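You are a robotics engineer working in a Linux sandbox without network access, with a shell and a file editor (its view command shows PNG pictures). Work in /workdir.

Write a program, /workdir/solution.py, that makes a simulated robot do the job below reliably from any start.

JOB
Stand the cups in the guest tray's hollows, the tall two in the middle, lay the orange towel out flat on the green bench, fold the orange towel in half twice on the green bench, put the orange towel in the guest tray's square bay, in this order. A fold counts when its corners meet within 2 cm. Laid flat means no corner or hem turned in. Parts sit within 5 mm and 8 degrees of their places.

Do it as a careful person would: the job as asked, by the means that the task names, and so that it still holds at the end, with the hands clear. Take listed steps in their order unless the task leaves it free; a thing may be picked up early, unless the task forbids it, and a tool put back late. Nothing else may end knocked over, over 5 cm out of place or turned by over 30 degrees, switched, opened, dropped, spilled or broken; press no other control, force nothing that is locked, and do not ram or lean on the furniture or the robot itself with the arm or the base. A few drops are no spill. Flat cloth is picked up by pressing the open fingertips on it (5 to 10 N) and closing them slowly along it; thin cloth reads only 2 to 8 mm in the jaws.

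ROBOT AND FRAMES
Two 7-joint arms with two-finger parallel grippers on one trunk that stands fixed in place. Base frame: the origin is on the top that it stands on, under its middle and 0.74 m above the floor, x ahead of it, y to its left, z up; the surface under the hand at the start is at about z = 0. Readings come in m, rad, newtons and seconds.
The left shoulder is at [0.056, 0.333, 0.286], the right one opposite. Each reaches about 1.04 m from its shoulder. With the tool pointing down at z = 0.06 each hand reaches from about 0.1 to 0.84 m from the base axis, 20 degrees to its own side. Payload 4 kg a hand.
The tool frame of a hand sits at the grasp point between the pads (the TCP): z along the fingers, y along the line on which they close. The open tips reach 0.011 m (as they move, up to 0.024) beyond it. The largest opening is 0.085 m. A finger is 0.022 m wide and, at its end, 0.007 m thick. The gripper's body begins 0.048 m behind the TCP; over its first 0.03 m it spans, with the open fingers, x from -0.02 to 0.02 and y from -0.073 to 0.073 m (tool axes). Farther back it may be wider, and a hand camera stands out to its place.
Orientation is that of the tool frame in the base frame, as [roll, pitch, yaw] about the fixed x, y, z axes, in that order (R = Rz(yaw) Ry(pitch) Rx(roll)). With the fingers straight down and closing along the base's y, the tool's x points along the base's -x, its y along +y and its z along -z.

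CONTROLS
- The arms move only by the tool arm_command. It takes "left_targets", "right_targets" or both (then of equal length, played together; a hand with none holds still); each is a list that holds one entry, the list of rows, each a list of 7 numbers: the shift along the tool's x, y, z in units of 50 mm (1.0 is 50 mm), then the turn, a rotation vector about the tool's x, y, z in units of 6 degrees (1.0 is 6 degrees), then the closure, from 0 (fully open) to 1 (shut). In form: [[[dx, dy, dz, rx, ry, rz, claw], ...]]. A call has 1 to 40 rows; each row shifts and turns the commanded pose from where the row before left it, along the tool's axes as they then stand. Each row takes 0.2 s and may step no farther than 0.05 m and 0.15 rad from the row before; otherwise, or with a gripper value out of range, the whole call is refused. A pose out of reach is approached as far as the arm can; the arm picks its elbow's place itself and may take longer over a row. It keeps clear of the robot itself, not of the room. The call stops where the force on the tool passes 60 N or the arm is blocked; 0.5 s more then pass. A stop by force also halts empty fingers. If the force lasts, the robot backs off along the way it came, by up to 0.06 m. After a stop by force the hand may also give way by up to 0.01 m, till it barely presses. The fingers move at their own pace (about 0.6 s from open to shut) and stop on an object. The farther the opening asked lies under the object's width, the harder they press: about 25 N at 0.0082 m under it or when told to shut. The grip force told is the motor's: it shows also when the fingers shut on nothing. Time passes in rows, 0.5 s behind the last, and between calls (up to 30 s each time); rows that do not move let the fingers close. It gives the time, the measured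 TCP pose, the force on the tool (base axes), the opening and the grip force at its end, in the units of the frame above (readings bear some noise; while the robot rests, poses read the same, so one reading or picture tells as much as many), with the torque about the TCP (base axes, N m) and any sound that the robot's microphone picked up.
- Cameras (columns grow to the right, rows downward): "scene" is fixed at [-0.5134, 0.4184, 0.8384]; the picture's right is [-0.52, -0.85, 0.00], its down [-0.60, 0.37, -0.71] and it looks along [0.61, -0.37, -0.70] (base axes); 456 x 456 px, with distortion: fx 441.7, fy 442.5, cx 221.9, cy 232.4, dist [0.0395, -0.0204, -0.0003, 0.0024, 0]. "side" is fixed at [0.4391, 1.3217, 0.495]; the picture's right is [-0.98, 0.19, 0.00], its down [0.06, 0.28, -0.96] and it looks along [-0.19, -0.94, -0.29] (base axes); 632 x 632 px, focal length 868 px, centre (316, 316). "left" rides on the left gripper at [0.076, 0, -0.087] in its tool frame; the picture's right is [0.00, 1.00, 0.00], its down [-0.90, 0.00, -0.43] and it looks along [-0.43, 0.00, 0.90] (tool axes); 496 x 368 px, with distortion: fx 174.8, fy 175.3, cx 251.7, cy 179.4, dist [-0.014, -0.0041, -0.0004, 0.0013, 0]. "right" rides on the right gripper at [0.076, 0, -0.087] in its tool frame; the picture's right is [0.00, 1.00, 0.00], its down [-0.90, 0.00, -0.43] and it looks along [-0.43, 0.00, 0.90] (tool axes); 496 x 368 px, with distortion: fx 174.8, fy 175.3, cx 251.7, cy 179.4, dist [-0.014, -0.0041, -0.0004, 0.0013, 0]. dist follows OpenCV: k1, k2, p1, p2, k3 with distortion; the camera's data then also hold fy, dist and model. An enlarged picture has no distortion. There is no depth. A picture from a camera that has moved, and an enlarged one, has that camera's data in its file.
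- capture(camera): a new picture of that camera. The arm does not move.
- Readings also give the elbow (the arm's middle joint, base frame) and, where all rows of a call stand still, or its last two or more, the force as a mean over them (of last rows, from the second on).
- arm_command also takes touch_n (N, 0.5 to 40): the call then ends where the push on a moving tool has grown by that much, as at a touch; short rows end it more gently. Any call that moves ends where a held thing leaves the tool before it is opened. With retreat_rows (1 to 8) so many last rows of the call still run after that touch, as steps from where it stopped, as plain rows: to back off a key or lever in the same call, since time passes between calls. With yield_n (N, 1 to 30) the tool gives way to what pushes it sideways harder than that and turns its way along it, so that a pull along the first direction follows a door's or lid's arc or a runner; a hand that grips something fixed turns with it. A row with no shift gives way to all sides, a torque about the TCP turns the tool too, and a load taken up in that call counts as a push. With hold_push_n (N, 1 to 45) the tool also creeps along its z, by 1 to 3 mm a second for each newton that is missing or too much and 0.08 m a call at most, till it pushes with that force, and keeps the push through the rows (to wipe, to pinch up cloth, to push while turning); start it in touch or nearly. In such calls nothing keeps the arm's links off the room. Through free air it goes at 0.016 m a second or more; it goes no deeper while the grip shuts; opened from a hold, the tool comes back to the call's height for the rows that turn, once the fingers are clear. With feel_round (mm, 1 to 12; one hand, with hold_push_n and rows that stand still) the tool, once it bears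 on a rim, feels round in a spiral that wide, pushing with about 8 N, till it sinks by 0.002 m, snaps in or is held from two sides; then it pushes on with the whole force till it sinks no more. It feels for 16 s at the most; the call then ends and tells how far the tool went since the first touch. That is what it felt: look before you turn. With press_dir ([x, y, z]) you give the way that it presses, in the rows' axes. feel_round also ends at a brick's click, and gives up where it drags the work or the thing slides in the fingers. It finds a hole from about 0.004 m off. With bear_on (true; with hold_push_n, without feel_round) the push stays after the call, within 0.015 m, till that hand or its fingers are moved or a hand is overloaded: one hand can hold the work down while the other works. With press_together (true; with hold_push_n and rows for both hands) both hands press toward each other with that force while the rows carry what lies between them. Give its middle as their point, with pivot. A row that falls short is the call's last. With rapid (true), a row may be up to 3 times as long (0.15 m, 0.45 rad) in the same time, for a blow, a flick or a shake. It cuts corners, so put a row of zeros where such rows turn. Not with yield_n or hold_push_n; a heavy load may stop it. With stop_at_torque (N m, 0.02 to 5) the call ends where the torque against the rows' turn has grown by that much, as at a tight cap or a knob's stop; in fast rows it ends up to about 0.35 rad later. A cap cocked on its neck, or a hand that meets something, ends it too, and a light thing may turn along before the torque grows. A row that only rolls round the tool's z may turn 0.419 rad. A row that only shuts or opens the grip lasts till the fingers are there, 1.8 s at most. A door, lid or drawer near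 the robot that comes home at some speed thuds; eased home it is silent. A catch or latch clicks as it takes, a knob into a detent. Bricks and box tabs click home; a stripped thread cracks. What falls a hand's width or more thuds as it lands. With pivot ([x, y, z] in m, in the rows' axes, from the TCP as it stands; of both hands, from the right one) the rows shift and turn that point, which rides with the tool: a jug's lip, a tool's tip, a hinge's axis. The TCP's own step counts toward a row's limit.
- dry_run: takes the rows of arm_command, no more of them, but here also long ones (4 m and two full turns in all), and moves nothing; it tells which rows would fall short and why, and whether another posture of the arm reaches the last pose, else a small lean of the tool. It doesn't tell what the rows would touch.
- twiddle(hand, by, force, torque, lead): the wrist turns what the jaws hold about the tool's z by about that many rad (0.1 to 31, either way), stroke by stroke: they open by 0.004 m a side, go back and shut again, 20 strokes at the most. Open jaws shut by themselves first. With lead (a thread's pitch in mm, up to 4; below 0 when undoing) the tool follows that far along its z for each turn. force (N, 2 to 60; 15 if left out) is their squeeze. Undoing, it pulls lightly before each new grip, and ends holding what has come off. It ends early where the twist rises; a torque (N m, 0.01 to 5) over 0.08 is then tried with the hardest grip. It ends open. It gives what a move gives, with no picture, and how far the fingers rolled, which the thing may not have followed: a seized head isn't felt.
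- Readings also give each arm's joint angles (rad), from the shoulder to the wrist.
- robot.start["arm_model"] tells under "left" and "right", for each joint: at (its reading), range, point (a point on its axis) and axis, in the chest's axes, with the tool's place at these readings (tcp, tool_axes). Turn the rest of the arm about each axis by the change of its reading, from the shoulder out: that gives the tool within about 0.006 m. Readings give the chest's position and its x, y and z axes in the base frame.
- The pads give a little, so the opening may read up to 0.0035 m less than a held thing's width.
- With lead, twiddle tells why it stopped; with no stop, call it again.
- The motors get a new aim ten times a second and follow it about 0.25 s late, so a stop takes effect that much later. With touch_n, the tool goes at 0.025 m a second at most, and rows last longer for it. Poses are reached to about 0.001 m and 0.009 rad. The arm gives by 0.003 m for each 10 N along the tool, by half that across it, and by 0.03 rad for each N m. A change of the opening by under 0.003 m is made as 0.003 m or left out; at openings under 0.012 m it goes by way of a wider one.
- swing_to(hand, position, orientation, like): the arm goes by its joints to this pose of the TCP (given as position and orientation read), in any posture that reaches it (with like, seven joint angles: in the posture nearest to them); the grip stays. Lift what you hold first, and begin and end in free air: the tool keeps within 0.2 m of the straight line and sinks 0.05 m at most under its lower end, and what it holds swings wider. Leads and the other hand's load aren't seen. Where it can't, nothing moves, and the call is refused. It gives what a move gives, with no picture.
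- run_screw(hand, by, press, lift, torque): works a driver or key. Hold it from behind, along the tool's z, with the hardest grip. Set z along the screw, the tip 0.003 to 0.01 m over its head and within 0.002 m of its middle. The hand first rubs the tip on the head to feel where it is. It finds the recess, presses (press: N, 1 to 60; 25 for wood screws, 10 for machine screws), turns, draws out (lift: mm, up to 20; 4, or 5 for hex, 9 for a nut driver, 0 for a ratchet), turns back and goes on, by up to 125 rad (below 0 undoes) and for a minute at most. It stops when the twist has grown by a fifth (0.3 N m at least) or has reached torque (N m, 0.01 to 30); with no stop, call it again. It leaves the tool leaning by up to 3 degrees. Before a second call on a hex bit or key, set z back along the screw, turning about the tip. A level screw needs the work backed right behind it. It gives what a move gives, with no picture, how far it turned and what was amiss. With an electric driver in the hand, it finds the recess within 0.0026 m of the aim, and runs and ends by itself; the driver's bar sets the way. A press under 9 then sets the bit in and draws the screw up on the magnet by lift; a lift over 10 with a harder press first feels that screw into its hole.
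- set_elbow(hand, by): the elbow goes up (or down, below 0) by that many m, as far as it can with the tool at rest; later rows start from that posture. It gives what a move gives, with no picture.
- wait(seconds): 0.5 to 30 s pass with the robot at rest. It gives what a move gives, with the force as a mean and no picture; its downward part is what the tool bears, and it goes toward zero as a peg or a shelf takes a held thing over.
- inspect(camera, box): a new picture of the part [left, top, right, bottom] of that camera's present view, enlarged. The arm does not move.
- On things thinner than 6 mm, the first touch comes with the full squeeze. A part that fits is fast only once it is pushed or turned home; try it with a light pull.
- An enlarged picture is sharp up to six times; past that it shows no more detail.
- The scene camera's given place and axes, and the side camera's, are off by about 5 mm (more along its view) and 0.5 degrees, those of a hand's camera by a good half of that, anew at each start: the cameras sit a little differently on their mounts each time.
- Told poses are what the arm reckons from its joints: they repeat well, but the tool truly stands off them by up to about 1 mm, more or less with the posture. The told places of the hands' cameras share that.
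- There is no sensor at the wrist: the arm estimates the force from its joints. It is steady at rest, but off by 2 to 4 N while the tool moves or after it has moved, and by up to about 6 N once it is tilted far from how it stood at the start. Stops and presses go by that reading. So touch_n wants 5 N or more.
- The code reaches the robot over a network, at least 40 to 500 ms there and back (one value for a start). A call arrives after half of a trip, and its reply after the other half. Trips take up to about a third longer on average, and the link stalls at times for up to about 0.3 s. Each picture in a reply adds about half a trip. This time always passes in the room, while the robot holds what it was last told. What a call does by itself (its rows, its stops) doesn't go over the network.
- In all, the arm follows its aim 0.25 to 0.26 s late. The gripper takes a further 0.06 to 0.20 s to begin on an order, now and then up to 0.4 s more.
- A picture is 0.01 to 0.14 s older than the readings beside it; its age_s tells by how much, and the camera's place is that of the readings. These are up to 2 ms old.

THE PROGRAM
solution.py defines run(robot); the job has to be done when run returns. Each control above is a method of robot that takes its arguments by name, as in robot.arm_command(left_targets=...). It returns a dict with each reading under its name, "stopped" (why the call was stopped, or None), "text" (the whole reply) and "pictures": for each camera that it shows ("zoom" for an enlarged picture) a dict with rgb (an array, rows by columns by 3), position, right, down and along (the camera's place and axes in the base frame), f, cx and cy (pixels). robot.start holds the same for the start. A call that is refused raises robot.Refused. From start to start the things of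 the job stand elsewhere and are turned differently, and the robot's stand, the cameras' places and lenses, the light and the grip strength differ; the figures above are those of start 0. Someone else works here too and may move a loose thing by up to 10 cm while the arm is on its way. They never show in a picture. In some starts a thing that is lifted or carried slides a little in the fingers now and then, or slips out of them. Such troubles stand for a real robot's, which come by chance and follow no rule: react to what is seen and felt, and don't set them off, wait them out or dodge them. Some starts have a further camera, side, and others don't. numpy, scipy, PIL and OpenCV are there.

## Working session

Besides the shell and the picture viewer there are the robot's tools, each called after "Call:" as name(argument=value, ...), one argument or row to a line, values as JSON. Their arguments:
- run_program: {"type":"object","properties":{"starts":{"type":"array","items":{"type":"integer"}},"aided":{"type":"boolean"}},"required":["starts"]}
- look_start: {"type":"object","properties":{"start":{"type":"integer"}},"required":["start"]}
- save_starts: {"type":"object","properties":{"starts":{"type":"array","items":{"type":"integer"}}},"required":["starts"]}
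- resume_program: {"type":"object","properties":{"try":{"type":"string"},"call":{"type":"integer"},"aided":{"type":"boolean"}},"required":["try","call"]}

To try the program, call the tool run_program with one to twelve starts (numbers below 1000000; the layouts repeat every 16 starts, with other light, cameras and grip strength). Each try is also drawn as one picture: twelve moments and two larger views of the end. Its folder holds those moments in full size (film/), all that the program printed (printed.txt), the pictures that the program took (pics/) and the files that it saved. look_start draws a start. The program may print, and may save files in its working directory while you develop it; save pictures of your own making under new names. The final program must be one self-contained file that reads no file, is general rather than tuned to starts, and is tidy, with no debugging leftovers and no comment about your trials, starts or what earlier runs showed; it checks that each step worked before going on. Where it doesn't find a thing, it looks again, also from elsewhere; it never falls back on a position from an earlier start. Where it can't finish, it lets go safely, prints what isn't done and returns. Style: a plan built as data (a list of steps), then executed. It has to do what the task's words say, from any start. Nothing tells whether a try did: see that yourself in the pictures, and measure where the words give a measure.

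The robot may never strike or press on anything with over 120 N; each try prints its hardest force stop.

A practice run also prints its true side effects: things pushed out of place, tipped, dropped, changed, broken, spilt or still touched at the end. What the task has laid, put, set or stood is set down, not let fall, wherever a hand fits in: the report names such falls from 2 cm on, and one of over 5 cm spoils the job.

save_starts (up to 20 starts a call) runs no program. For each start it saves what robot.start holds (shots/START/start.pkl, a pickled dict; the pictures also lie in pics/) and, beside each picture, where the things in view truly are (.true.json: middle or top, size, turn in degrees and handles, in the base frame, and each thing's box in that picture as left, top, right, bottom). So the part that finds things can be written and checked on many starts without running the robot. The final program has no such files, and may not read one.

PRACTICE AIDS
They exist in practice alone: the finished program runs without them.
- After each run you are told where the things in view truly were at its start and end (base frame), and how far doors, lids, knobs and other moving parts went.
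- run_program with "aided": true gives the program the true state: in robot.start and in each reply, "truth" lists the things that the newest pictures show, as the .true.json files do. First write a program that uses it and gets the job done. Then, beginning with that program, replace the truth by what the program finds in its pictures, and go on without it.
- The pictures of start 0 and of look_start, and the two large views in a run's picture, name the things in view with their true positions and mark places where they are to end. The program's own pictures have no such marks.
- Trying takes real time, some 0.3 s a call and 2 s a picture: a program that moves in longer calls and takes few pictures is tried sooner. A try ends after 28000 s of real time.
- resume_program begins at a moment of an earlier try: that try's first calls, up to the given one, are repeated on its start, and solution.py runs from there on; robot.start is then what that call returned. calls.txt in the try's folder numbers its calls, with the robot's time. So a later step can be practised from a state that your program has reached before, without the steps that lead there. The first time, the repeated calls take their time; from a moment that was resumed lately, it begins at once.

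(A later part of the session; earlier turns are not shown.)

Call:
run_program(
  starts=[0,1,2,3,4,5,6,7,8,9,10,11],
  aided=true,
)

```text
start 0: the program ran to its end; ended at 592 s after 188 calls; force stops 0; side effects: none; picture: runs/019_start0/film.png
truly, at the start (base frame, m): low tasting cup middle [0.213, 0.237, 0.014], turned -147.0 degrees; tall aroma cup middle [0.025, 0.18, 0.025], turned -79.0 degrees; tall aroma cup middle [0.1, 0.132, 0.025], turned 3.0 degrees; low tasting cup middle [0.183, 0.085, 0.014], turned -44.0 degrees; orange towel middle [0.408, -0.195, 0.019], its own corners [[0.423, -0.109, 0.002], [0.378, -0.175, 0.001], [0.329, -0.248, 0.001], [0.531, -0.185, 0.01]], 24% lying open; green bench top [0.345, -0.195, 0.0], turned -90.0 degrees; guest tray's square bay top [0.452, 0.23, 0.006], turned -90.0 degrees; guest tray middle [0.42, 0.23, 0.009], turned -90.0 degrees; red tape gun middle [0.254, 0.552, 0.029], turned 5.0 degrees
truly, at the end (base frame, m): low tasting cup middle [0.213, 0.237, 0.014], turned -147.0 degrees; tall aroma cup middle [0.025, 0.18, 0.025], turned -79.0 degrees; tall aroma cup middle [0.1, 0.132, 0.025], turned 3.0 degrees; low tasting cup middle [0.183, 0.085, 0.014], turned -44.0 degrees; orange towel middle [0.454, 0.219, 0.013], its own corners [[0.52, 0.148, 0.012], [0.512, 0.143, 0.017], [0.508, 0.139, 0.018], [0.512, 0.19, 0.018]], 28% lying open; green bench top [0.345, -0.195, 0.0], turned -90.0 degrees; guest tray's square bay top [0.452, 0.23, 0.006], turned -90.0 degrees; folded teal t-shirt middle [0.33, -0.61, 0.031], turned -89.0 degrees; folded teal t-shirt middle [0.34, -0.606, 0.01], turned -91.0 degrees; guest tray middle [0.42, 0.23, 0.009], turned -90.0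 degrees; teal t-shirt middle [0.629, -0.624, 0.032], its own corners (two of the hem, then the upper outer ends) [[0.611, -0.685, 0.007], [0.605, -0.625, 0.006], [0.609, -0.542, 0.006], [0.662, -0.693, 0.006]], the middle of its top edge [0.649, -0.57, 0.011], 22% lying open; bamboo basket middle [0.62, -0.63, 0.03], turned -90.0 degrees; red tape gun middle [0.254, 0.552, 0.029], turned 5.0 degrees
truly, parts that move: brown carton right top flap turns from 90 (shut) to 0 (open) degrees: -0 at the start, -0 to -0 on the way, -0 at the end; brown carton back top flap turns from 90 (shut) to 0 (open) degrees: 0 at the start, 0 to 0 on the way, 0 at the end; brown carton right wall turns from 90 (shut) to 0 (open) degrees: 2 at the start, 2 to 2 on the way, 2 at the end; brown carton back wall turns from 90 (shut) to 0 (open) degrees: 178 at the start, 178 to 178 on the way, 178 at the end; brown carton back bottom flap turns from 90 (shut) to 0 (open) degrees: 0 at the start, 0 to 0 on the way, 0 at the end

start 1: the program ran to its end; ended at 383 s after 108 calls; force stops 0; side effects: gt cup2 is still touched; guest towel is still touched; picture: runs/019_start1/film.png
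truly, at the start (base frame, m): low tasting cup middle [0.133, 0.248, 0.014], turned -149.0 degrees; tall aroma cup middle [0.181, -0.034, 0.025], turned 55.0 degrees; tall aroma cup middle [0.242, 0.065, 0.025], turned -85.0 degrees; low tasting cup middle [0.092, 0.129, 0.014], turned 173.0 degrees; orange towel middle [0.336, -0.192, 0.019], its own corners [[0.345, -0.106, 0.002], [0.309, -0.172, 0.001], [0.254, -0.239, 0.002], [0.456, -0.179, 0.016]], 23% lying open; green bench top [0.345, -0.195, 0.0], turned -90.0 degrees; guest tray's square bay top [0.452, 0.23, 0.006], turned -90.0 degrees; guest tray middle [0.42, 0.23, 0.009], turned -90.0 degrees; red tape gun middle [0.254, 0.552, 0.029], turned 5.0 degrees
truly, at the end (base frame, m): low tasting cup middle [0.133, 0.248, 0.014], turned -149.0 degrees; tall aroma cup middle [0.181, -0.034, 0.025], turned 55.0 degrees; tall aroma cup middle [0.243, 0.069, 0.026], turned -85.0 degrees; low tasting cup middle [0.092, 0.129, 0.014], turned 173.0 degrees; orange towel middle [0.366, -0.093, 0.004], its own corners [[0.23, 0.046, 0.002], [0.485, 0.037, 0.001], [0.441, -0.214, 0.001], [0.234, -0.225, 0.001]], 91% lying open; green bench top [0.345, -0.195, 0.0], turned -90.0 degrees; guest tray's square bay top [0.452, 0.23, 0.006], turned -90.0 degrees; guest tray middle [0.42, 0.23, 0.009], turned -90.0 degrees; folded teal t-shirt middle [0.34, -0.606, 0.01], turned -91.0 degrees; folded teal t-shirt middle [0.33, -0.61, 0.031], turned -89.0 degrees
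truly, parts that move: brown carton right top flap turns from 90 (shut) to 0 (open) degrees: -0 at the start, -0 to -0 on the way, -0 at the end; brown carton back top flap turns from 90 (shut) to 0 (open) degrees: 0 at the start, 0 to 0 on the way, 0 at the end; brown carton right wall turns from 90 (shut) to 0 (open) degrees: 2 at the start, 2 to 2 on the way, 2 at the end; brown carton back wall turns from 90 (shut) to 0 (open) degrees: 178 at the start, 178 to 178 on the way, 178 at the end
failed

start 2: the program ran to its end; ended at 495 s after 154 calls; force stops 0; side effects: none; picture: runs/019_start2/film.png
truly, at the start (base frame, m): low tasting cup middle [0.198, 0.125, 0.014], turned -149.0 degrees; tall aroma cup middle [0.091, 0.174, 0.025], turned 32.0 degrees; tall aroma cup middle [0.287, 0.072, 0.025], turned 93.0 degrees; low tasting cup middle [0.204, 0.282, 0.014], turned 76.0 degrees; orange towel middle [0.385, -0.156, 0.018], its own corners [[0.338, -0.055, 0.001], [0.353, -0.145, 0.001], [0.357, -0.294, 0.002], [0.469, -0.095, 0.021]], 23% lying open; green bench top [0.345, -0.195, 0.0], turned -90.0 degrees; guest tray's square bay top [0.452, 0.23, 0.006], turned -90.0 degrees; guest tray middle [0.42, 0.23, 0.009], turned -90.0 degrees; red tape gun middle [0.254, 0.552, 0.029], turned 5.0 degrees
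truly, at the end (base frame, m): low tasting cup middle [0.198, 0.125, 0.014], turned -149.0 degrees; tall aroma cup middle [0.091, 0.174, 0.025], turned 32.0 degrees; tall aroma cup middle [0.27, 0.074, 0.025], turned 95.0 degrees; low tasting cup middle [0.204, 0.282, 0.014], turned 76.0 degrees; orange towel middle [0.455, 0.234, 0.013], its own corners [[0.391, 0.162, 0.007], [0.421, 0.185, 0.013], [0.417, 0.157, 0.015], [0.41, 0.169, 0.019]], 26% lying open; green bench top [0.345, -0.195, 0.0], turned -90.0 degrees; guest tray's square bay top [0.452, 0.23, 0.006], turned -90.0 degrees; folded teal t-shirt middle [0.33, -0.61, 0.031], turned -89.0 degrees; folded teal t-shirt middle [0.34, -0.606, 0.01], turned -91.0 degrees; guest tray middle [0.42, 0.23, 0.009], turned -90.0 degrees; teal t-shirt middle [0.629, -0.624, 0.032], its own corners (two of the hem, then the upper outer ends) [[0.611, -0.685, 0.007], [0.605, -0.625, 0.006], [0.609, -0.542, 0.006], [0.662, -0.693, 0.006]], the middle of its top edge [0.649, -0.57, 0.011], 22% lying open; bamboo basket middle [0.62, -0.63, 0.03], turned -90.0 degrees; red tape gun middle [0.254, 0.552, 0.029], turned 5.0 degrees
truly, parts that move: brown carton right top flap turns from 90 (shut) to 0 (open) degrees: -0 at the start, -0 to -0 on the way, -0 at the end; brown carton back top flap turns from 90 (shut) to 0 (open) degrees: 0 at the start, 0 to 0 on the way, 0 at the end; brown carton right wall turns from 90 (shut) to 0 (open) degrees: 2 at the start, 2 to 2 on the way, 2 at the end; brown carton back wall turns from 90 (shut) to 0 (open) degrees: 178 at the start, 178 to 178 on the way, 178 at the end; brown carton back bottom flap turns from 90 (shut) to 0 (open) degrees: 0 at the start, 0 to 0 on the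 way, 0 at the end

start 3: the program ran to its end; ended at 97 s after 30 calls; force stops 0; side effects: gt cup2 is still touched; guest towel is still touched; picture: runs/019_start3/film.png
truly, at the start (base frame, m): low tasting cup middle [0.157, 0.306, 0.014], turned 104.0 degrees; tall aroma cup middle [0.23, 0.166, 0.025], turned 24.0 degrees; tall aroma cup middle [0.235, 0.059, 0.025], turned -28.0 degrees; low tasting cup middle [0.072, 0.091, 0.014], turned -93.0 degrees; orange towel middle [0.428, -0.257, 0.017], its own corners [[0.43, -0.169, 0.003], [0.402, -0.239, 0.001], [0.343, -0.33, 0.004], [0.536, -0.221, 0.013]], 25% lying open; green bench top [0.345, -0.195, 0.0], turned -90.0 degrees; guest tray's square bay top [0.452, 0.23, 0.006], turned -90.0 degrees; guest tray middle [0.42, 0.23, 0.009], turned -90.0 degrees; red tape gun middle [0.253, 0.552, 0.029], turned 5.0 degrees; leaflet middle [0.603, 0.775, 0.133], turned -90.0 degrees
truly, at the end (base frame, m): low tasting cup middle [0.157, 0.306, 0.014], turned 104.0 degrees; tall aroma cup middle [0.23, 0.166, 0.025], turned 24.0 degrees; tall aroma cup middle [0.235, 0.059, 0.025], turned -28.0 degrees; low tasting cup middle [0.072, 0.091, 0.014], turned -93.0 degrees; orange towel middle [0.364, -0.09, 0.003], its own corners [[0.237, -0.225, 0.001], [0.504, -0.212, 0.001], [0.489, -0.021, 0.016], [0.239, 0.017, 0.011]], 85% lying open; green bench top [0.345, -0.195, 0.0], turned -90.0 degrees; guest tray's square bay top [0.452, 0.23, 0.006], turned -90.0 degrees; guest tray middle [0.42, 0.23, 0.009], turned -90.0 degrees; folded teal t-shirt middle [0.34, -0.606, 0.01], turned -91.0 degrees; folded teal t-shirt middle [0.33, -0.61, 0.031], turned -89.0 degrees
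failed

start 4: the program ran to its end; ended at 34 s after 11 calls; force stops 0; side effects: guest towel is still touched; picture: runs/019_start4/film.png
truly, at the start (base frame, m): low tasting cup middle [0.155, 0.342, 0.014], turned 88.0 degrees; tall aroma cup middle [0.181, 0.006, 0.025], turned 109.0 degrees; tall aroma cup middle [0.198, 0.269, 0.025], turned -162.0 degrees; low tasting cup middle [0.084, 0.056, 0.014], turned 172.0 degrees; orange towel middle [0.407, -0.25, 0.018], its own corners [[0.402, -0.143, 0.001], [0.374, -0.229, 0.001], [0.336, -0.345, 0.019], [0.503, -0.209, 0.019]], 24% lying open; green bench top [0.345, -0.195, 0.0], turned -90.0 degrees; guest tray's square bay top [0.452, 0.23, 0.006], turned -90.0 degrees; guest tray middle [0.42, 0.23, 0.009], turned -90.0 degrees; red tape gun middle [0.253, 0.552, 0.029], turned 5.0 degrees
truly, at the end (base frame, m): low tasting cup middle [0.155, 0.342, 0.014], turned 88.0 degrees; tall aroma cup middle [0.181, 0.006, 0.025], turned 109.0 degrees; tall aroma cup middle [0.198, 0.269, 0.025], turned -162.0 degrees; low tasting cup middle [0.084, 0.056, 0.014], turned 172.0 degrees; orange towel middle [0.298, -0.082, 0.015], its own corners [[0.28, 0.051, 0.015], [0.381, -0.064, 0.004], [0.247, -0.227, 0.017], [0.395, -0.087, 0.005]], 31% lying open; green bench top [0.345, -0.195, 0.0], turned -90.0 degrees; guest tray's square bay top [0.452, 0.23, 0.006], turned -90.0 degrees; guest tray middle [0.42, 0.23, 0.009], turned -90.0 degrees; folded teal t-shirt middle [0.34, -0.606, 0.01], turned -91.0 degrees; folded teal t-shirt middle [0.33, -0.61, 0.031], turned -89.0 degrees
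failed

start 5: the program ran to its end; ended at 146 s after 47 calls; force stops 0; side effects: none; picture: runs/019_start5/film.png
truly, at the start (base frame, m): low tasting cup middle [0.167, 0.231, 0.014], turned -67.0 degrees; tall aroma cup middle [0.241, 0.295, 0.025], turned -156.0 degrees; tall aroma cup middle [0.087, 0.063, 0.025], turned 104.0 degrees; low tasting cup middle [0.18, 0.015, 0.014], turned -177.0 degrees; orange towel middle [0.436, -0.2, 0.017], its own corners [[0.408, -0.12, 0.002], [0.406, -0.193, 0.001], [0.377, -0.263, 0.002], [0.547, -0.145, 0.017]], 24% lying open; green bench top [0.345, -0.195, 0.0], turned -90.0 degrees; guest tray's square bay top [0.452, 0.23, 0.006], turned -90.0 degrees; guest tray middle [0.42, 0.23, 0.009], turned -90.0 degrees; red tape gun middle [0.253, 0.552, 0.029], turned 5.0 degrees
truly, at the end (base frame, m): low tasting cup middle [0.167, 0.231, 0.014], turned -67.0 degrees; tall aroma cup middle [0.241, 0.295, 0.025], turned -156.0 degrees; tall aroma cup middle [0.087, 0.063, 0.025], turned 104.0 degrees; low tasting cup middle [0.18, 0.015, 0.014], turned -177.0 degrees; orange towel middle [0.445, -0.101, 0.002], its own corners [[0.566, 0.043, 0.001], [0.593, -0.22, 0.006], [0.32, -0.247, 0.001], [0.306, 0.023, 0.013]], 97% lying open; green bench top [0.345, -0.195, 0.0], turned -90.0 degrees; guest tray's square bay top [0.452, 0.23, 0.006], turned -90.0 degrees; folded teal t-shirt middle [0.33, -0.61, 0.031], turned -89.0 degrees; folded teal t-shirt middle [0.34, -0.606, 0.01], turned -91.0 degrees; teal t-shirt middle [0.629, -0.624, 0.032], its own corners (two of the hem, then the upper outer ends) [[0.611, -0.685, 0.007], [0.606, -0.625, 0.006], [0.609, -0.542, 0.006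], [0.662, -0.693, 0.006]], the middle of its top edge [0.649, -0.57, 0.011], 22% lying open; bamboo basket middle [0.62, -0.63, 0.03], turned -90.0 degrees
truly, parts that move: brown carton right top flap turns from 90 (shut) to 0 (open) degrees: -0 at the start, -0 to -0 on the way, -0 at the end; brown carton back top flap turns from 90 (shut) to 0 (open) degrees: 0 at the start, 0 to 0 on the way, 0 at the end; brown carton right wall turns from 90 (shut) to 0 (open) degrees: 2 at the start, 2 to 2 on the way, 2 at the end; brown carton back wall turns from 90 (shut) to 0 (open) degrees: 178 at the start, 178 to 178 on the way, 178 at the end
failed

start 6: the program ran to its end; ended at 324 s after 110 calls; force stops 0; side effects: none; picture: runs/019_start6/film.png
truly, at the start (base frame, m): low tasting cup middle [0.107, -0.014, 0.014], turned 161.0 degrees; tall aroma cup middle [0.186, 0.227, 0.025], turned 178.0 degrees; tall aroma cup middle [0.198, 0.129, 0.025], turned 159.0 degrees; low tasting cup middle [0.073, 0.232, 0.014], turned -43.0 degrees; orange towel middle [0.369, -0.172, 0.018], its own corners [[0.337, -0.09, 0.007], [0.342, -0.167, 0.001], [0.315, -0.268, 0.002], [0.453, -0.103, 0.011]], 24% lying open; green bench top [0.295, -0.195, 0.0], turned -90.0 degrees; guest tray's square bay top [0.402, 0.23, 0.006], turned -90.0 degrees; guest tray middle [0.37, 0.23, 0.009], turned -90.0 degrees
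truly, at the end (base frame, m): low tasting cup middle [0.107, -0.014, 0.014], turned 161.0 degrees; tall aroma cup middle [0.186, 0.227, 0.025], turned 178.0 degrees; tall aroma cup middle [0.198, 0.129, 0.025], turned 159.0 degrees; low tasting cup middle [0.073, 0.232, 0.014], turned -43.0 degrees; orange towel middle [0.31, -0.096, 0.002], its own corners [[0.184, 0.052, 0.001], [0.452, 0.02, 0.001], [0.423, -0.246, 0.006], [0.198, -0.2, 0.001]], 94% lying open; green bench top [0.295, -0.195, 0.0], turned -90.0 degrees; guest tray's square bay top [0.402, 0.23, 0.006], turned -90.0 degrees; folded teal t-shirt middle [0.28, -0.61, 0.031], turned -89.0 degrees; folded teal t-shirt middle [0.29, -0.606, 0.01], turned -91.0 degrees; teal t-shirt middle [0.579, -0.624, 0.032], its own corners (two of the hem, then the upper outer ends) [[0.561, -0.685, 0.007], [0.555, -0.625, 0.006], [0.559, -0.542, 0.006], [0.612, -0.693, 0.006]], the middle of its top edge [0.599, -0.57, 0.011], 22% lying open; bamboo basket middle [0.57, -0.63, 0.03], turned -90.0 degrees
truly, parts that move: brown carton right top flap turns from 90 (shut) to 0 (open) degrees: -0 at the start, -0 to -0 on the way, -0 at the end; brown carton back top flap turns from 90 (shut) to 0 (open) degrees: 0 at the start, 0 to 0 on the way, 0 at the end; brown carton right wall turns from 90 (shut) to 0 (open) degrees: 2 at the start, 2 to 2 on the way, 2 at the end; brown carton back wall turns from 90 (shut) to 0 (open) degrees: 178 at the start, 178 to 178 on the way, 178 at the end
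failed

start 7: the program ran to its end; ended at 108 s after 37 calls; force stops 0; side effects: none; picture: runs/019_start7/film.png
truly, at the start (base frame, m): low tasting cup middle [0.118, 0.148, 0.014], turned 64.0 degrees; tall aroma cup middle [0.139, 0.065, 0.025], turned -74.0 degrees; tall aroma cup middle [0.193, 0.358, 0.025], turned 88.0 degrees; low tasting cup middle [0.233, 0.195, 0.014], turned 130.0 degrees; orange towel middle [0.408, -0.29, 0.015], its own corners [[0.433, -0.204, 0.003], [0.386, -0.268, 0.001], [0.307, -0.343, 0.002], [0.514, -0.266, 0.001]], 25% lying open; green bench top [0.345, -0.195, 0.0], turned -90.0 degrees; guest tray's square bay top [0.452, 0.23, 0.006], turned -90.0 degrees; guest tray middle [0.42, 0.23, 0.009], turned -90.0 degrees; red tape gun middle [0.253, 0.552, 0.029], turned 5.0 degrees
truly, at the end (base frame, m): low tasting cup middle [0.118, 0.148, 0.014], turned 64.0 degrees; tall aroma cup middle [0.139, 0.065, 0.025], turned -74.0 degrees; tall aroma cup middle [0.193, 0.358, 0.025], turned 88.0 degrees; low tasting cup middle [0.233, 0.195, 0.014], turned 130.0 degrees; orange towel middle [0.471, -0.108, 0.003], its own corners [[0.316, 0.002, 0.003], [0.367, -0.267, 0.001], [0.607, -0.204, 0.007], [0.579, 0.044, 0.001]], 91% lying open; green bench top [0.345, -0.195, 0.0], turned -90.0 degrees; guest tray's square bay top [0.452, 0.23, 0.006], turned -90.0 degrees; folded teal t-shirt middle [0.33, -0.61, 0.031], turned -89.0 degrees; folded teal t-shirt middle [0.34, -0.606, 0.01], turned -91.0 degrees; teal t-shirt middle [0.629, -0.624, 0.032], its own corners (two of the hem, then the upper outer ends) [[0.611, -0.685, 0.007], [0.606, -0.625, 0.006], [0.609, -0.542, 0.006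], [0.662, -0.693, 0.006]], the middle of its top edge [0.649, -0.57, 0.011], 22% lying open; bamboo basket middle [0.62, -0.63, 0.03], turned -90.0 degrees
failed

start 8: the program ran to its end; ended at 133 s after 47 calls; force stops 0; side effects: none; picture: runs/019_start8/film.png
truly, at the start (base frame, m): low tasting cup middle [0.143, 0.087, 0.014], turned -16.0 degrees; tall aroma cup middle [0.12, 0.219, 0.025], turned -80.0 degrees; tall aroma cup middle [0.179, -0.005, 0.025], turned 155.0 degrees; low tasting cup middle [0.161, 0.307, 0.014], turned 129.0 degrees; orange towel middle [0.356, -0.185, 0.018], its own corners [[0.305, -0.062, 0.001], [0.328, -0.16, 0.001], [0.296, -0.224, 0.001], [0.478, -0.173, 0.006]], 25% lying open; green bench top [0.345, -0.195, 0.0], turned -90.0 degrees; guest tray's square bay top [0.452, 0.23, 0.006], turned -90.0 degrees; guest tray middle [0.42, 0.23, 0.009], turned -90.0 degrees; red tape gun middle [0.254, 0.552, 0.029], turned 5.0 degrees
truly, at the end (base frame, m): low tasting cup middle [0.143, 0.087, 0.014], turned -16.0 degrees; tall aroma cup middle [0.12, 0.219, 0.025], turned -80.0 degrees; tall aroma cup middle [0.179, -0.005, 0.025], turned 155.0 degrees; low tasting cup middle [0.161, 0.307, 0.014], turned 129.0 degrees; orange towel middle [0.343, -0.102, 0.002], its own corners [[0.456, -0.254, 0.007], [0.494, 0.013, 0.001], [0.227, 0.05, 0.001], [0.193, -0.218, 0.002]], 96% lying open; green bench top [0.345, -0.195, 0.0], turned -90.0 degrees; guest tray's square bay top [0.452, 0.23, 0.006], turned -90.0 degrees; folded teal t-shirt middle [0.33, -0.61, 0.031], turned -89.0 degrees; folded teal t-shirt middle [0.34, -0.606, 0.01], turned -91.0 degrees; teal t-shirt middle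 [0.629, -0.624, 0.032], its own corners (two of the hem, then the upper outer ends) [[0.611, -0.685, 0.007], [0.605, -0.625, 0.006], [0.609, -0.542, 0.006], [0.662, -0.693, 0.006]], the middle of its top edge [0.649, -0.57, 0.011], 22% lying open; bamboo basket middle [0.62, -0.63, 0.03], turned -90.0 degrees
failed

start 9: the program ran to its end; ended at 251 s after 80 calls; force stops 1, the hardest at 76 N; side effects: guest towel is still touched; picture: runs/019_start9/film.png
truly, at the start (base frame, m): low tasting cup middle [0.191, 0.261, 0.014], turned -74.0 degrees; tall aroma cup middle [0.0, 0.462, 0.025], turned 96.0 degrees; tall aroma cup middle [0.106, 0.231, 0.025], turned -10.0 degrees; low tasting cup middle [0.168, 0.39, 0.014], turned 50.0 degrees; orange towel middle [0.414, -0.021, 0.017], its own corners [[0.418, 0.065, 0.002], [0.388, -0.004, 0.001], [0.332, -0.101, 0.004], [0.522, 0.005, 0.018]], 23% lying open; green bench top [0.295, -0.045, 0.0], turned -90.0 degrees; guest tray's square bay top [0.402, 0.38, 0.006], turned -90.0 degrees; red tape gun middle [0.204, 0.702, 0.029], turned 5.0 degrees; guest tray middle [0.37, 0.38, 0.009], turned -90.0 degrees; leaflet middle [0.554, 0.925, 0.133], turned -90.0 degrees
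truly, at the end (base frame, m): low tasting cup middle [0.191, 0.261, 0.014], turned -74.0 degrees; tall aroma cup middle [0.0, 0.462, 0.025], turned 96.0 degrees; tall aroma cup middle [0.106, 0.231, 0.025], turned -10.0 degrees; low tasting cup middle [0.168, 0.39, 0.014], turned 50.0 degrees; orange towel middle [0.302, 0.0, 0.002], its own corners [[0.17, 0.137, 0.001], [0.172, -0.131, 0.0], [0.431, -0.142, 0.003], [0.41, 0.11, 0.017]], 93% lying open; green bench top [0.295, -0.045, 0.0], turned -90.0 degrees; guest tray's square bay top [0.402, 0.38, 0.006], turned -90.0 degrees; folded teal t-shirt middle [0.29, -0.456, 0.01], turned -91.0 degrees; folded teal t-shirt middle [0.28, -0.46, 0.031], turned -89.0 degrees; teal t-shirt middle [0.579, -0.474, 0.032], its own corners (two of the hem, then the upper outer ends) [[0.561, -0.535, 0.007], [0.555, -0.475, 0.006], [0.559, -0.392, 0.006], [0.612, -0.543, 0.006]], the middle of its top edge [0.599, -0.42, 0.011], 22% lying open; bamboo basket middle [0.57, -0.48, 0.03], turned -90.0 degrees
failed

start 10: the program ran to its end; ended at 416 s after 148 calls; force stops 0; side effects: none; picture: runs/019_start10/film.png
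truly, at the start (base frame, m): low tasting cup middle [0.24, 0.305, 0.014], turned 94.0 degrees; tall aroma cup middle [0.233, 0.245, 0.025], turned -179.0 degrees; tall aroma cup middle [0.215, 0.121, 0.025], turned -152.0 degrees; low tasting cup middle [0.048, 0.151, 0.014], turned 37.0 degrees; orange towel middle [0.375, -0.149, 0.015], its own corners [[0.401, -0.065, 0.002], [0.353, -0.127, 0.001], [0.272, -0.215, 0.001], [0.48, -0.139, 0.002]], 24% lying open; green bench top [0.345, -0.195, 0.0], turned -90.0 degrees; guest tray's square bay top [0.452, 0.23, 0.006], turned -90.0 degrees; guest tray middle [0.42, 0.23, 0.009], turned -90.0 degrees
truly, at the end (base frame, m): low tasting cup middle [0.24, 0.305, 0.014], turned 94.0 degrees; tall aroma cup middle [0.233, 0.245, 0.025], turned -179.0 degrees; tall aroma cup middle [0.215, 0.121, 0.025], turned -152.0 degrees; low tasting cup middle [0.048, 0.151, 0.014], turned 37.0 degrees; orange towel middle [0.45, -0.08, 0.002], its own corners [[0.59, -0.215, 0.001], [0.582, 0.055, 0.008], [0.314, 0.054, 0.001], [0.341, -0.192, 0.004]], 98% lying open; green bench top [0.345, -0.195, 0.0], turned -90.0 degrees; guest tray's square bay top [0.452, 0.23, 0.006], turned -90.0 degrees; folded teal t-shirt middle [0.33, -0.61, 0.031], turned -89.0 degrees; folded teal t-shirt middle [0.34, -0.606, 0.01], turned -91.0 degrees; teal t-shirt middle [0.629, -0.624, 0.032], its own corners (two of the hem, then the upper outer ends) [[0.611, -0.685, 0.007], [0.605, -0.625, 0.006], [0.609, -0.542, 0.006], [0.662, -0.693, 0.006]], the middle of its top edge [0.649, -0.57, 0.011], 22% lying open; bamboo basket middle [0.62, -0.63, 0.03], turned -90.0 degrees
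truly, parts that move: brown carton right top flap turns from 90 (shut) to 0 (open) degrees: -0 at the start, -0 to -0 on the way, -0 at the end; brown carton back top flap turns from 90 (shut) to 0 (open) degrees: 0 at the start, 0 to 0 on the way, 0 at the end; brown carton right wall turns from 90 (shut) to 0 (open) degrees: 2 at the start, 2 to 2 on the way, 2 at the end; brown carton back wall turns from 90 (shut) to 0 (open) degrees: 178 at the start, 178 to 178 on the way, 178 at the end; brown carton right bottom flap turns from 90 (shut) to 0 (open) degrees: -0 at the start, -0 to -0 on the way, -0 at the end; brown carton back bottom flap turns from 90 (shut) to 0 (open) degrees: 0 at the start, 0 to 0 on the way, 0 at the end

start 11: the program ran to its end; ended at 527 s after 162 calls; force stops 0; side effects: none; picture: runs/019_start11/film.png
truly, at the start (base frame, m): low tasting cup middle [0.223, 0.268, 0.014], turned 44.0 degrees; tall aroma cup middle [0.183, 0.14, 0.025], turned 34.0 degrees; tall aroma cup middle [0.124, 0.246, 0.025], turned -144.0 degrees; low tasting cup middle [0.176, 0.352, 0.014], turned 161.0 degrees; orange towel middle [0.395, -0.206, 0.016], its own corners [[0.389, -0.121, 0.002], [0.363, -0.194, 0.001], [0.32, -0.302, 0.004], [0.495, -0.159, 0.002]], 25% lying open; green bench top [0.345, -0.145, 0.0], turned -90.0 degrees; guest tray's square bay top [0.452, 0.28, 0.006], turned -90.0 degrees; guest tray middle [0.42, 0.28, 0.009], turned -90.0 degrees; red tape gun middle [0.254, 0.602, 0.029], turned 5.0 degrees
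truly, at the end (base frame, m): low tasting cup middle [0.223, 0.268, 0.014], turned 44.0 degrees; tall aroma cup middle [0.183, 0.14, 0.025], turned 34.0 degrees; tall aroma cup middle [0.124, 0.246, 0.025], turned -144.0 degrees; low tasting cup middle [0.176, 0.352, 0.014], turned 161.0 degrees; orange towel middle [0.438, -0.032, 0.003], its own corners [[0.581, -0.157, 0.001], [0.566, 0.075, 0.001], [0.305, 0.042, 0.004], [0.313, -0.159, 0.012]], 86% lying open; green bench top [0.345, -0.145, 0.0], turned -90.0 degrees; guest tray's square bay top [0.452, 0.28, 0.006], turned -90.0 degrees; folded teal t-shirt middle [0.33, -0.56, 0.031], turned -89.0 degrees; folded teal t-shirt middle [0.34, -0.556, 0.01], turned -91.0 degrees; teal t-shirt middle [0.629, -0.574, 0.032], its own corners (two of the hem, then the upper outer ends) [[0.611, -0.635, 0.007], [0.605, -0.575, 0.006], [0.609, -0.492, 0.006], [0.662, -0.643, 0.006]], the middle of its top edge [0.649, -0.52, 0.011], 22% lying open; bamboo basket middle [0.62, -0.58, 0.03], turned -90.0 degrees
truly, parts that move: brown carton right top flap turns from 90 (shut) to 0 (open) degrees: -0 at the start, -0 to -0 on the way, -0 at the end; brown carton right wall turns from 90 (shut) to 0 (open) degrees: 2 at the start, 2 to 2 on the way, 2 at the end; brown carton back top flap turns from 90 (shut) to 0 (open) degrees: 0 at the start, 0 to 0 on the way, 0 at the end
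```

```bash
cd /workdir && ls && ls src dev && wc -l src/*.py && python3 dev/sum9.py 019
```

```text
__pycache__
dev
pics
runs
shots
solution.py
src
start0
tmp
dev:
core_v1.py
devhead.py
e1.py
e10.py
e10head.py
e10lib.py
e11.py
e12.py
e13.py
e14.py
e14lib.py
e15.py
e15lib.py
e16.py
e2.py
e3.py
e4.py
e5.py
e6.py
e6lib.py
e7.py
e8.py
e9.py
f1.py
fake.py
fk.py
fk2.py
fk3.py
fk4.py
gapchk.py
lib0.py
mk.sh
mont.py
off1.py
off2.py
off3.py
off4.py
off5.py
pack.py
seq.py
slip.py
sum9.py
tips.py

src:
10_core.py
30_outline.py
40_cloth.py
45_spread.py
50_fold.py
  424 src/10_core.py
  114 src/30_outline.py
   58 src/40_cloth.py
  180 src/45_spread.py
   82 src/50_fold.py
  858 total
0: A176(L24,c34,0.24) 
    VAR cycle 0 H2.7/0.0 A188(L26,c36,0.27) H2.7/0.0 A196(L26,c31,0.28) H3.1/2.3 A604(L210,c18,0.8) H2.3/2.3 A735(L264,c6,0.98) H2.3/2.3 hang=18 laid=5 1=5(z14) 
    VAR 0.069 0.005 0.005 H3.1 hang=66 laid=23 2=24(z36) lack16 
    VAR cycle 1 hangout H9.0 A379(L128,c26,0.52) H2.3/2.0 A688(L211,c34,0.92) H2.3/2.3 A715(L231,c35,0.95) H2.3/2.3 A713(L229,c35,0.93) H2.3/2.3 A716(L237,c36,0.95) hangout H1.6 A353(L64,c58,0.48) H2.3/2.3 A731(L255,c13,0.97) iron A735(L261,c10,0.97) iron A736(L262,c9,0.98) H2.3/2.3 hang=8 laid=11 1=11(z16) 
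    VAR 0.08 0.005 0.005 H9.4 1=14(z26) H3.9 hang=36 laid=22 2=22(z34) lack8 H9.7 bay=51(z42) BAY [0.002, -0.011]
1: A17(L43,c14,0.23) 
    VAR cycle 0 H2.2/1.9 A603(L210,c10,0.78) H3.0/2.2 A755(L268,c6,0.98) H2.2/2.2 hang=16 laid=4 1=4(z15) 
    VAR 0.08 0.005 0.005 H3.3 hang=72 laid=72 2=67(z26) lack5 
    VAR cycle 1 hangout H1.9 A322(L60,c62,0.44) H1.5/2.2 A252(L96,c71,0.35) H1.1/3.3 A323(L128,c94,0.44) H2.2/0.0 A327(L140,c148,0.45) H2.2/1.9 A686(L232,c8,0.89) H2.2/2.2 A705(L234,c21,0.91) !!<run_path>.Trouble: an arm did not get to its pose ::   t 382.8 arm | l [0.2462,0.0146,0.0323] F[-1.2,-5.0,24.3] w0.0352 g0.1 ez0.63 q[1.2,0.6,0.3,2.1,-0.3,0.4,2.4] | r [0.2496,-0.1986,0.025] F[-0.6,-0.3,15.5] w0.0352 g1.4 ez0.64 q[0.5,0.6,-0.1,2.5,0.0,0.2,2.6]  
2: A163(L62,c21,0.23) 
    VAR cycle 0 H2.4/2.0 A507(L203,c166,0.65) H2.4/2.4 A674(L236,c8,0.86) H2.4/3.2 A665(L237,c7,0.86) H2.0/2.4 A761(L270,c5,1.0) H2.4/2.0 hang=21 laid=15 1=15(z23) 
    VAR 0.069 0.0026 0.005 H3.2 hang=51 laid=36 2=36(z27) lack10 
    VAR cycle 1 hangout H2.0 A307(L71,c24,0.41) H0.8/2.8 A31(L72,c24,0.42) H2.4/2.0 A713(L237,c15,0.91) iron A747(L254,c15,0.96) iron A752(L259,c12,0.97) H0.0/2.0 A736(L248,c12,0.95) iron A754(L259,c12,0.97) iron A757(L263,c12,0.98) H2.0/2.4 hang=25 laid=24 1=24(z14) 
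    VAR 0.069 0.005 0.014 H4.1 hang=42 laid=41 2=41(z32) lack32 H2.4 bay=38(z41) BAY [0.003, 0.004]
3: A184(L61,c21,0.25) 
    VAR cycle 0 H2.4/1.6 A49(L197,c14,0.64) H2.4/0.0 A504(L152,c26,0.66) H6.0/2.0 !!<run_path>.Trouble: an arm did not get to its pose :: 0.0257] F[-3.0,-1.0,6.0] w0.0264 g0.2 ez0.42 q[-0.2,1.3,-1.5,2.5,1.4,1.3,0.9]  {'right hand out of reach, approached as far as the arm can': 'row 4 (row 4: joint 4 at its end (1 is at the shoulder); short by 0.005 m and 0.0 rad)'}
4: A181(L61,c53,0.24) 
    VAR cycle 0 H3.6/2.9 !!<run_path>.Trouble: an arm did not get to its pose :: 0.0424] F[2.5,2.2,2.8] w0.0029 g31.6 ez0.66 q[0.3,0.5,-0.2,2.5,0.5,0.2,2.2]  {'right hand out of reach, approached as far as the arm can': 'row 21 (row 21: joint 4 at its end (1 is at the shoulder); short by 0.003 m and 0.0 rad)'}
5: A173(L48,c11,0.24) 
    VAR cycle 0 hangout H6.3 A268(L80,c43,0.37) H4.0/3.2 A333(L61,c42,0.46) H2.3/2.3 A715(L253,c10,0.95) iron !!<run_path>.Trouble: an arm did not get to its pose :: 813,0.2296] F[0.5,2.5,2.9] w0.0853 g0.0 ez0.70 q[-0.5,0.2,-0.1,1.9,0.0,1.0,2.9]  {'left hand out of reach, approached as far as the arm can': 'row 1 (row 1: joint 4 at its end (1 is at the shoulder); short by 0.01 m and 0.0 rad)'}
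6: A164(L62,c11,0.24) 
    VAR cycle 0 H4.4/2.4 A592(L220,c5,0.8) H2.4/2.4 A728(L264,c5,0.98) H2.4/2.4 hang=16 laid=5 1=5(z14) 
    VAR 0.069 0.0026 0.005 H4.8 hang=45 laid=11 2=12(z21) lack3 
    VAR cycle 1 hangout H2.7 A291(L73,c55,0.41) H2.0/1.5 A442(L139,c18,0.6) H0.0/2.7 A443(L139,c13,0.6) H2.0/2.4 A714(L246,c23,0.96) H2.4/2.4 A723(L250,c17,0.98) H2.4/3.6 A7(L234,c10,0.94) iron !!<run_path>.Trouble: the hands do not get there ::   t 323.5 arm | l [0.4012,-0.0901,0.3394] F[2.0,1.4,0.3] w0.0852 g0.0 ez0.63 q[0.7,0.6,-0.5,0.9,0.3,1.6,2.1] | r [0.3798,-0.4802,0.232] F[-2.7,-0.1,-1.5] w0.0848 g0.1 ez0.70 q[0.1,0.2,0.7,1.9,-0.2,1.1,1.7]  
7: A188(L56,c20,0.25) 
    VAR cycle 0 H8.8/1.2 A257(L81,c73,0.36) H4.0/2.4 A272(L112,c73,0.38) H2.4/2.4 A696(L228,c10,0.91) iron !!<run_path>.Trouble: the hands do not get there ::   t 107.8 arm | l [0.4505,-0.0897,0.3403] F[-0.3,-0.2,-1.2] w0.0852 g0.1 ez0.61 q[0.7,0.7,-0.4,0.8,0.3,1.7,2.2] | r [0.3798,-0.4812,0.2318] F[0.3,-1.2,-2.5] w0.0852 g0.0 ez0.70 q[-0.5,0.2,-0.0,1.9,0.0,1.0,2.9]  
8: A182(L16,c6,0.25) 
    VAR cycle 0 H2.3/1.6 A261(L66,c52,0.37) H2.0/2.3 A371(L2,c70,0.5) H2.3/3.1 A699(L249,c7,0.94) iron A719(L262,c3,0.96) iron !!<run_path>.Trouble: the hands do not get there ::   t 132.5 arm | l [0.3708,-0.1012,0.3415] F[0.0,-0.9,-0.3] w0.0846 g0.1 ez0.64 q[0.8,0.6,-0.4,1.0,0.2,1.6,2.1] | r [0.3801,-0.4798,0.2315] F[0.9,2.2,1.1] w0.085 g0.1 ez0.69 q[0.2,0.2,0.8,1.9,-0.2,1.1,0.7]  
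9: A164(L50,c52,0.23) 
    VAR cycle 0 H3.6/2.3 A588(L207,c10,0.78) H2.3/2.3 A741(L266,c5,0.98) H2.3/2.3 hang=13 laid=6 1=5(z13) 
    VAR 0.08 0.005 0.005 H3.6 hang=52 laid=24 2=24(z30) lack11 
    VAR cycle 1 hangout H2.0 A236(L104,c43,0.33) H2.3/2.3 A507(L99,c28,0.67) H7.9/2.0 A701(L246,c18,0.93) !!<run_path>.Trouble: an arm did not get to its pose :: 006,-0.1045,0.0247] F[-2.0,3.9,12.8] w0.0356 g1.5 ez0.56 q[1.0,0.9,0.2,1.5,-0.3,0.7,1.0] | r [0.2044,-0.1323,0.0244] F[-0.5,-3.6,37.3] w0.0363 g6.5 ez0.65 q[1.0,0.5,0.1,2.5,-0.0,0.2,0.6]  {'stops so far': '1, the hardest at 76 N'}
10: A171(L10,c60,0.24) 
    VAR cycle 0 H4.0/2.5 A551(L199,c6,0.74) H2.5/2.5 A736(L265,c5,0.99) H2.5/2.5 hang=17 laid=4 1=4(z14) 
    VAR 0.069 0.0026 0.005 H3.2 hang=61 laid=34 2=36(z35) lack19 
    VAR cycle 1 hangout H3.2 A268(L76,c43,0.37) H2.5/4.5 A279(L63,c39,0.39) H2.5/4.5 A392(L77,c36,0.53) H0.8/2.5 A392(L124,c25,0.52) H2.0/3.5 A414(L90,c61,0.56) H2.5/2.5 A56(L202,c19,0.75) H2.5/0.0 A573(L216,c18,0.77) H2.5/2.0 A709(L243,c14,0.94) iron A721(L250,c18,0.96) H2.5/2.5 A736(L254,c20,0.98)
11: A182(L32,c22,0.25) 
    VAR cycle 0 H2.3/0.0 A18(L28,c207,0.25) H2.3/2.3 A622(L215,c8,0.81) H2.0/2.3 A751(L266,c7,0.97) H2.0/2.3 hang=28 laid=19 1=17(z32) 
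    VAR 0.069 0.005 0.014 H2.9 hang=65 laid=71 2=64(z29) lack8 
    VAR cycle 1 hangout H2.9 A267(L128,c40,0.38) H2.3/2.9 A449(L158,c24,0.58) H3.2/2.0 A622(L196,c25,0.82) H2.3/2.3 A62(L210,c8,0.8) H2.0/2.3 A606(L211,c10,0.78) H3.2/3.6 A613(L219,c10,0.78) hangout H2.9 A274(L45,c31,0.37) H0.0/2.0 A273(L70,c43,0.37) H2.0/2.3 A573(L211,c23,0.74) H2.3/6.8 A665(L233,c7,0.86)
```

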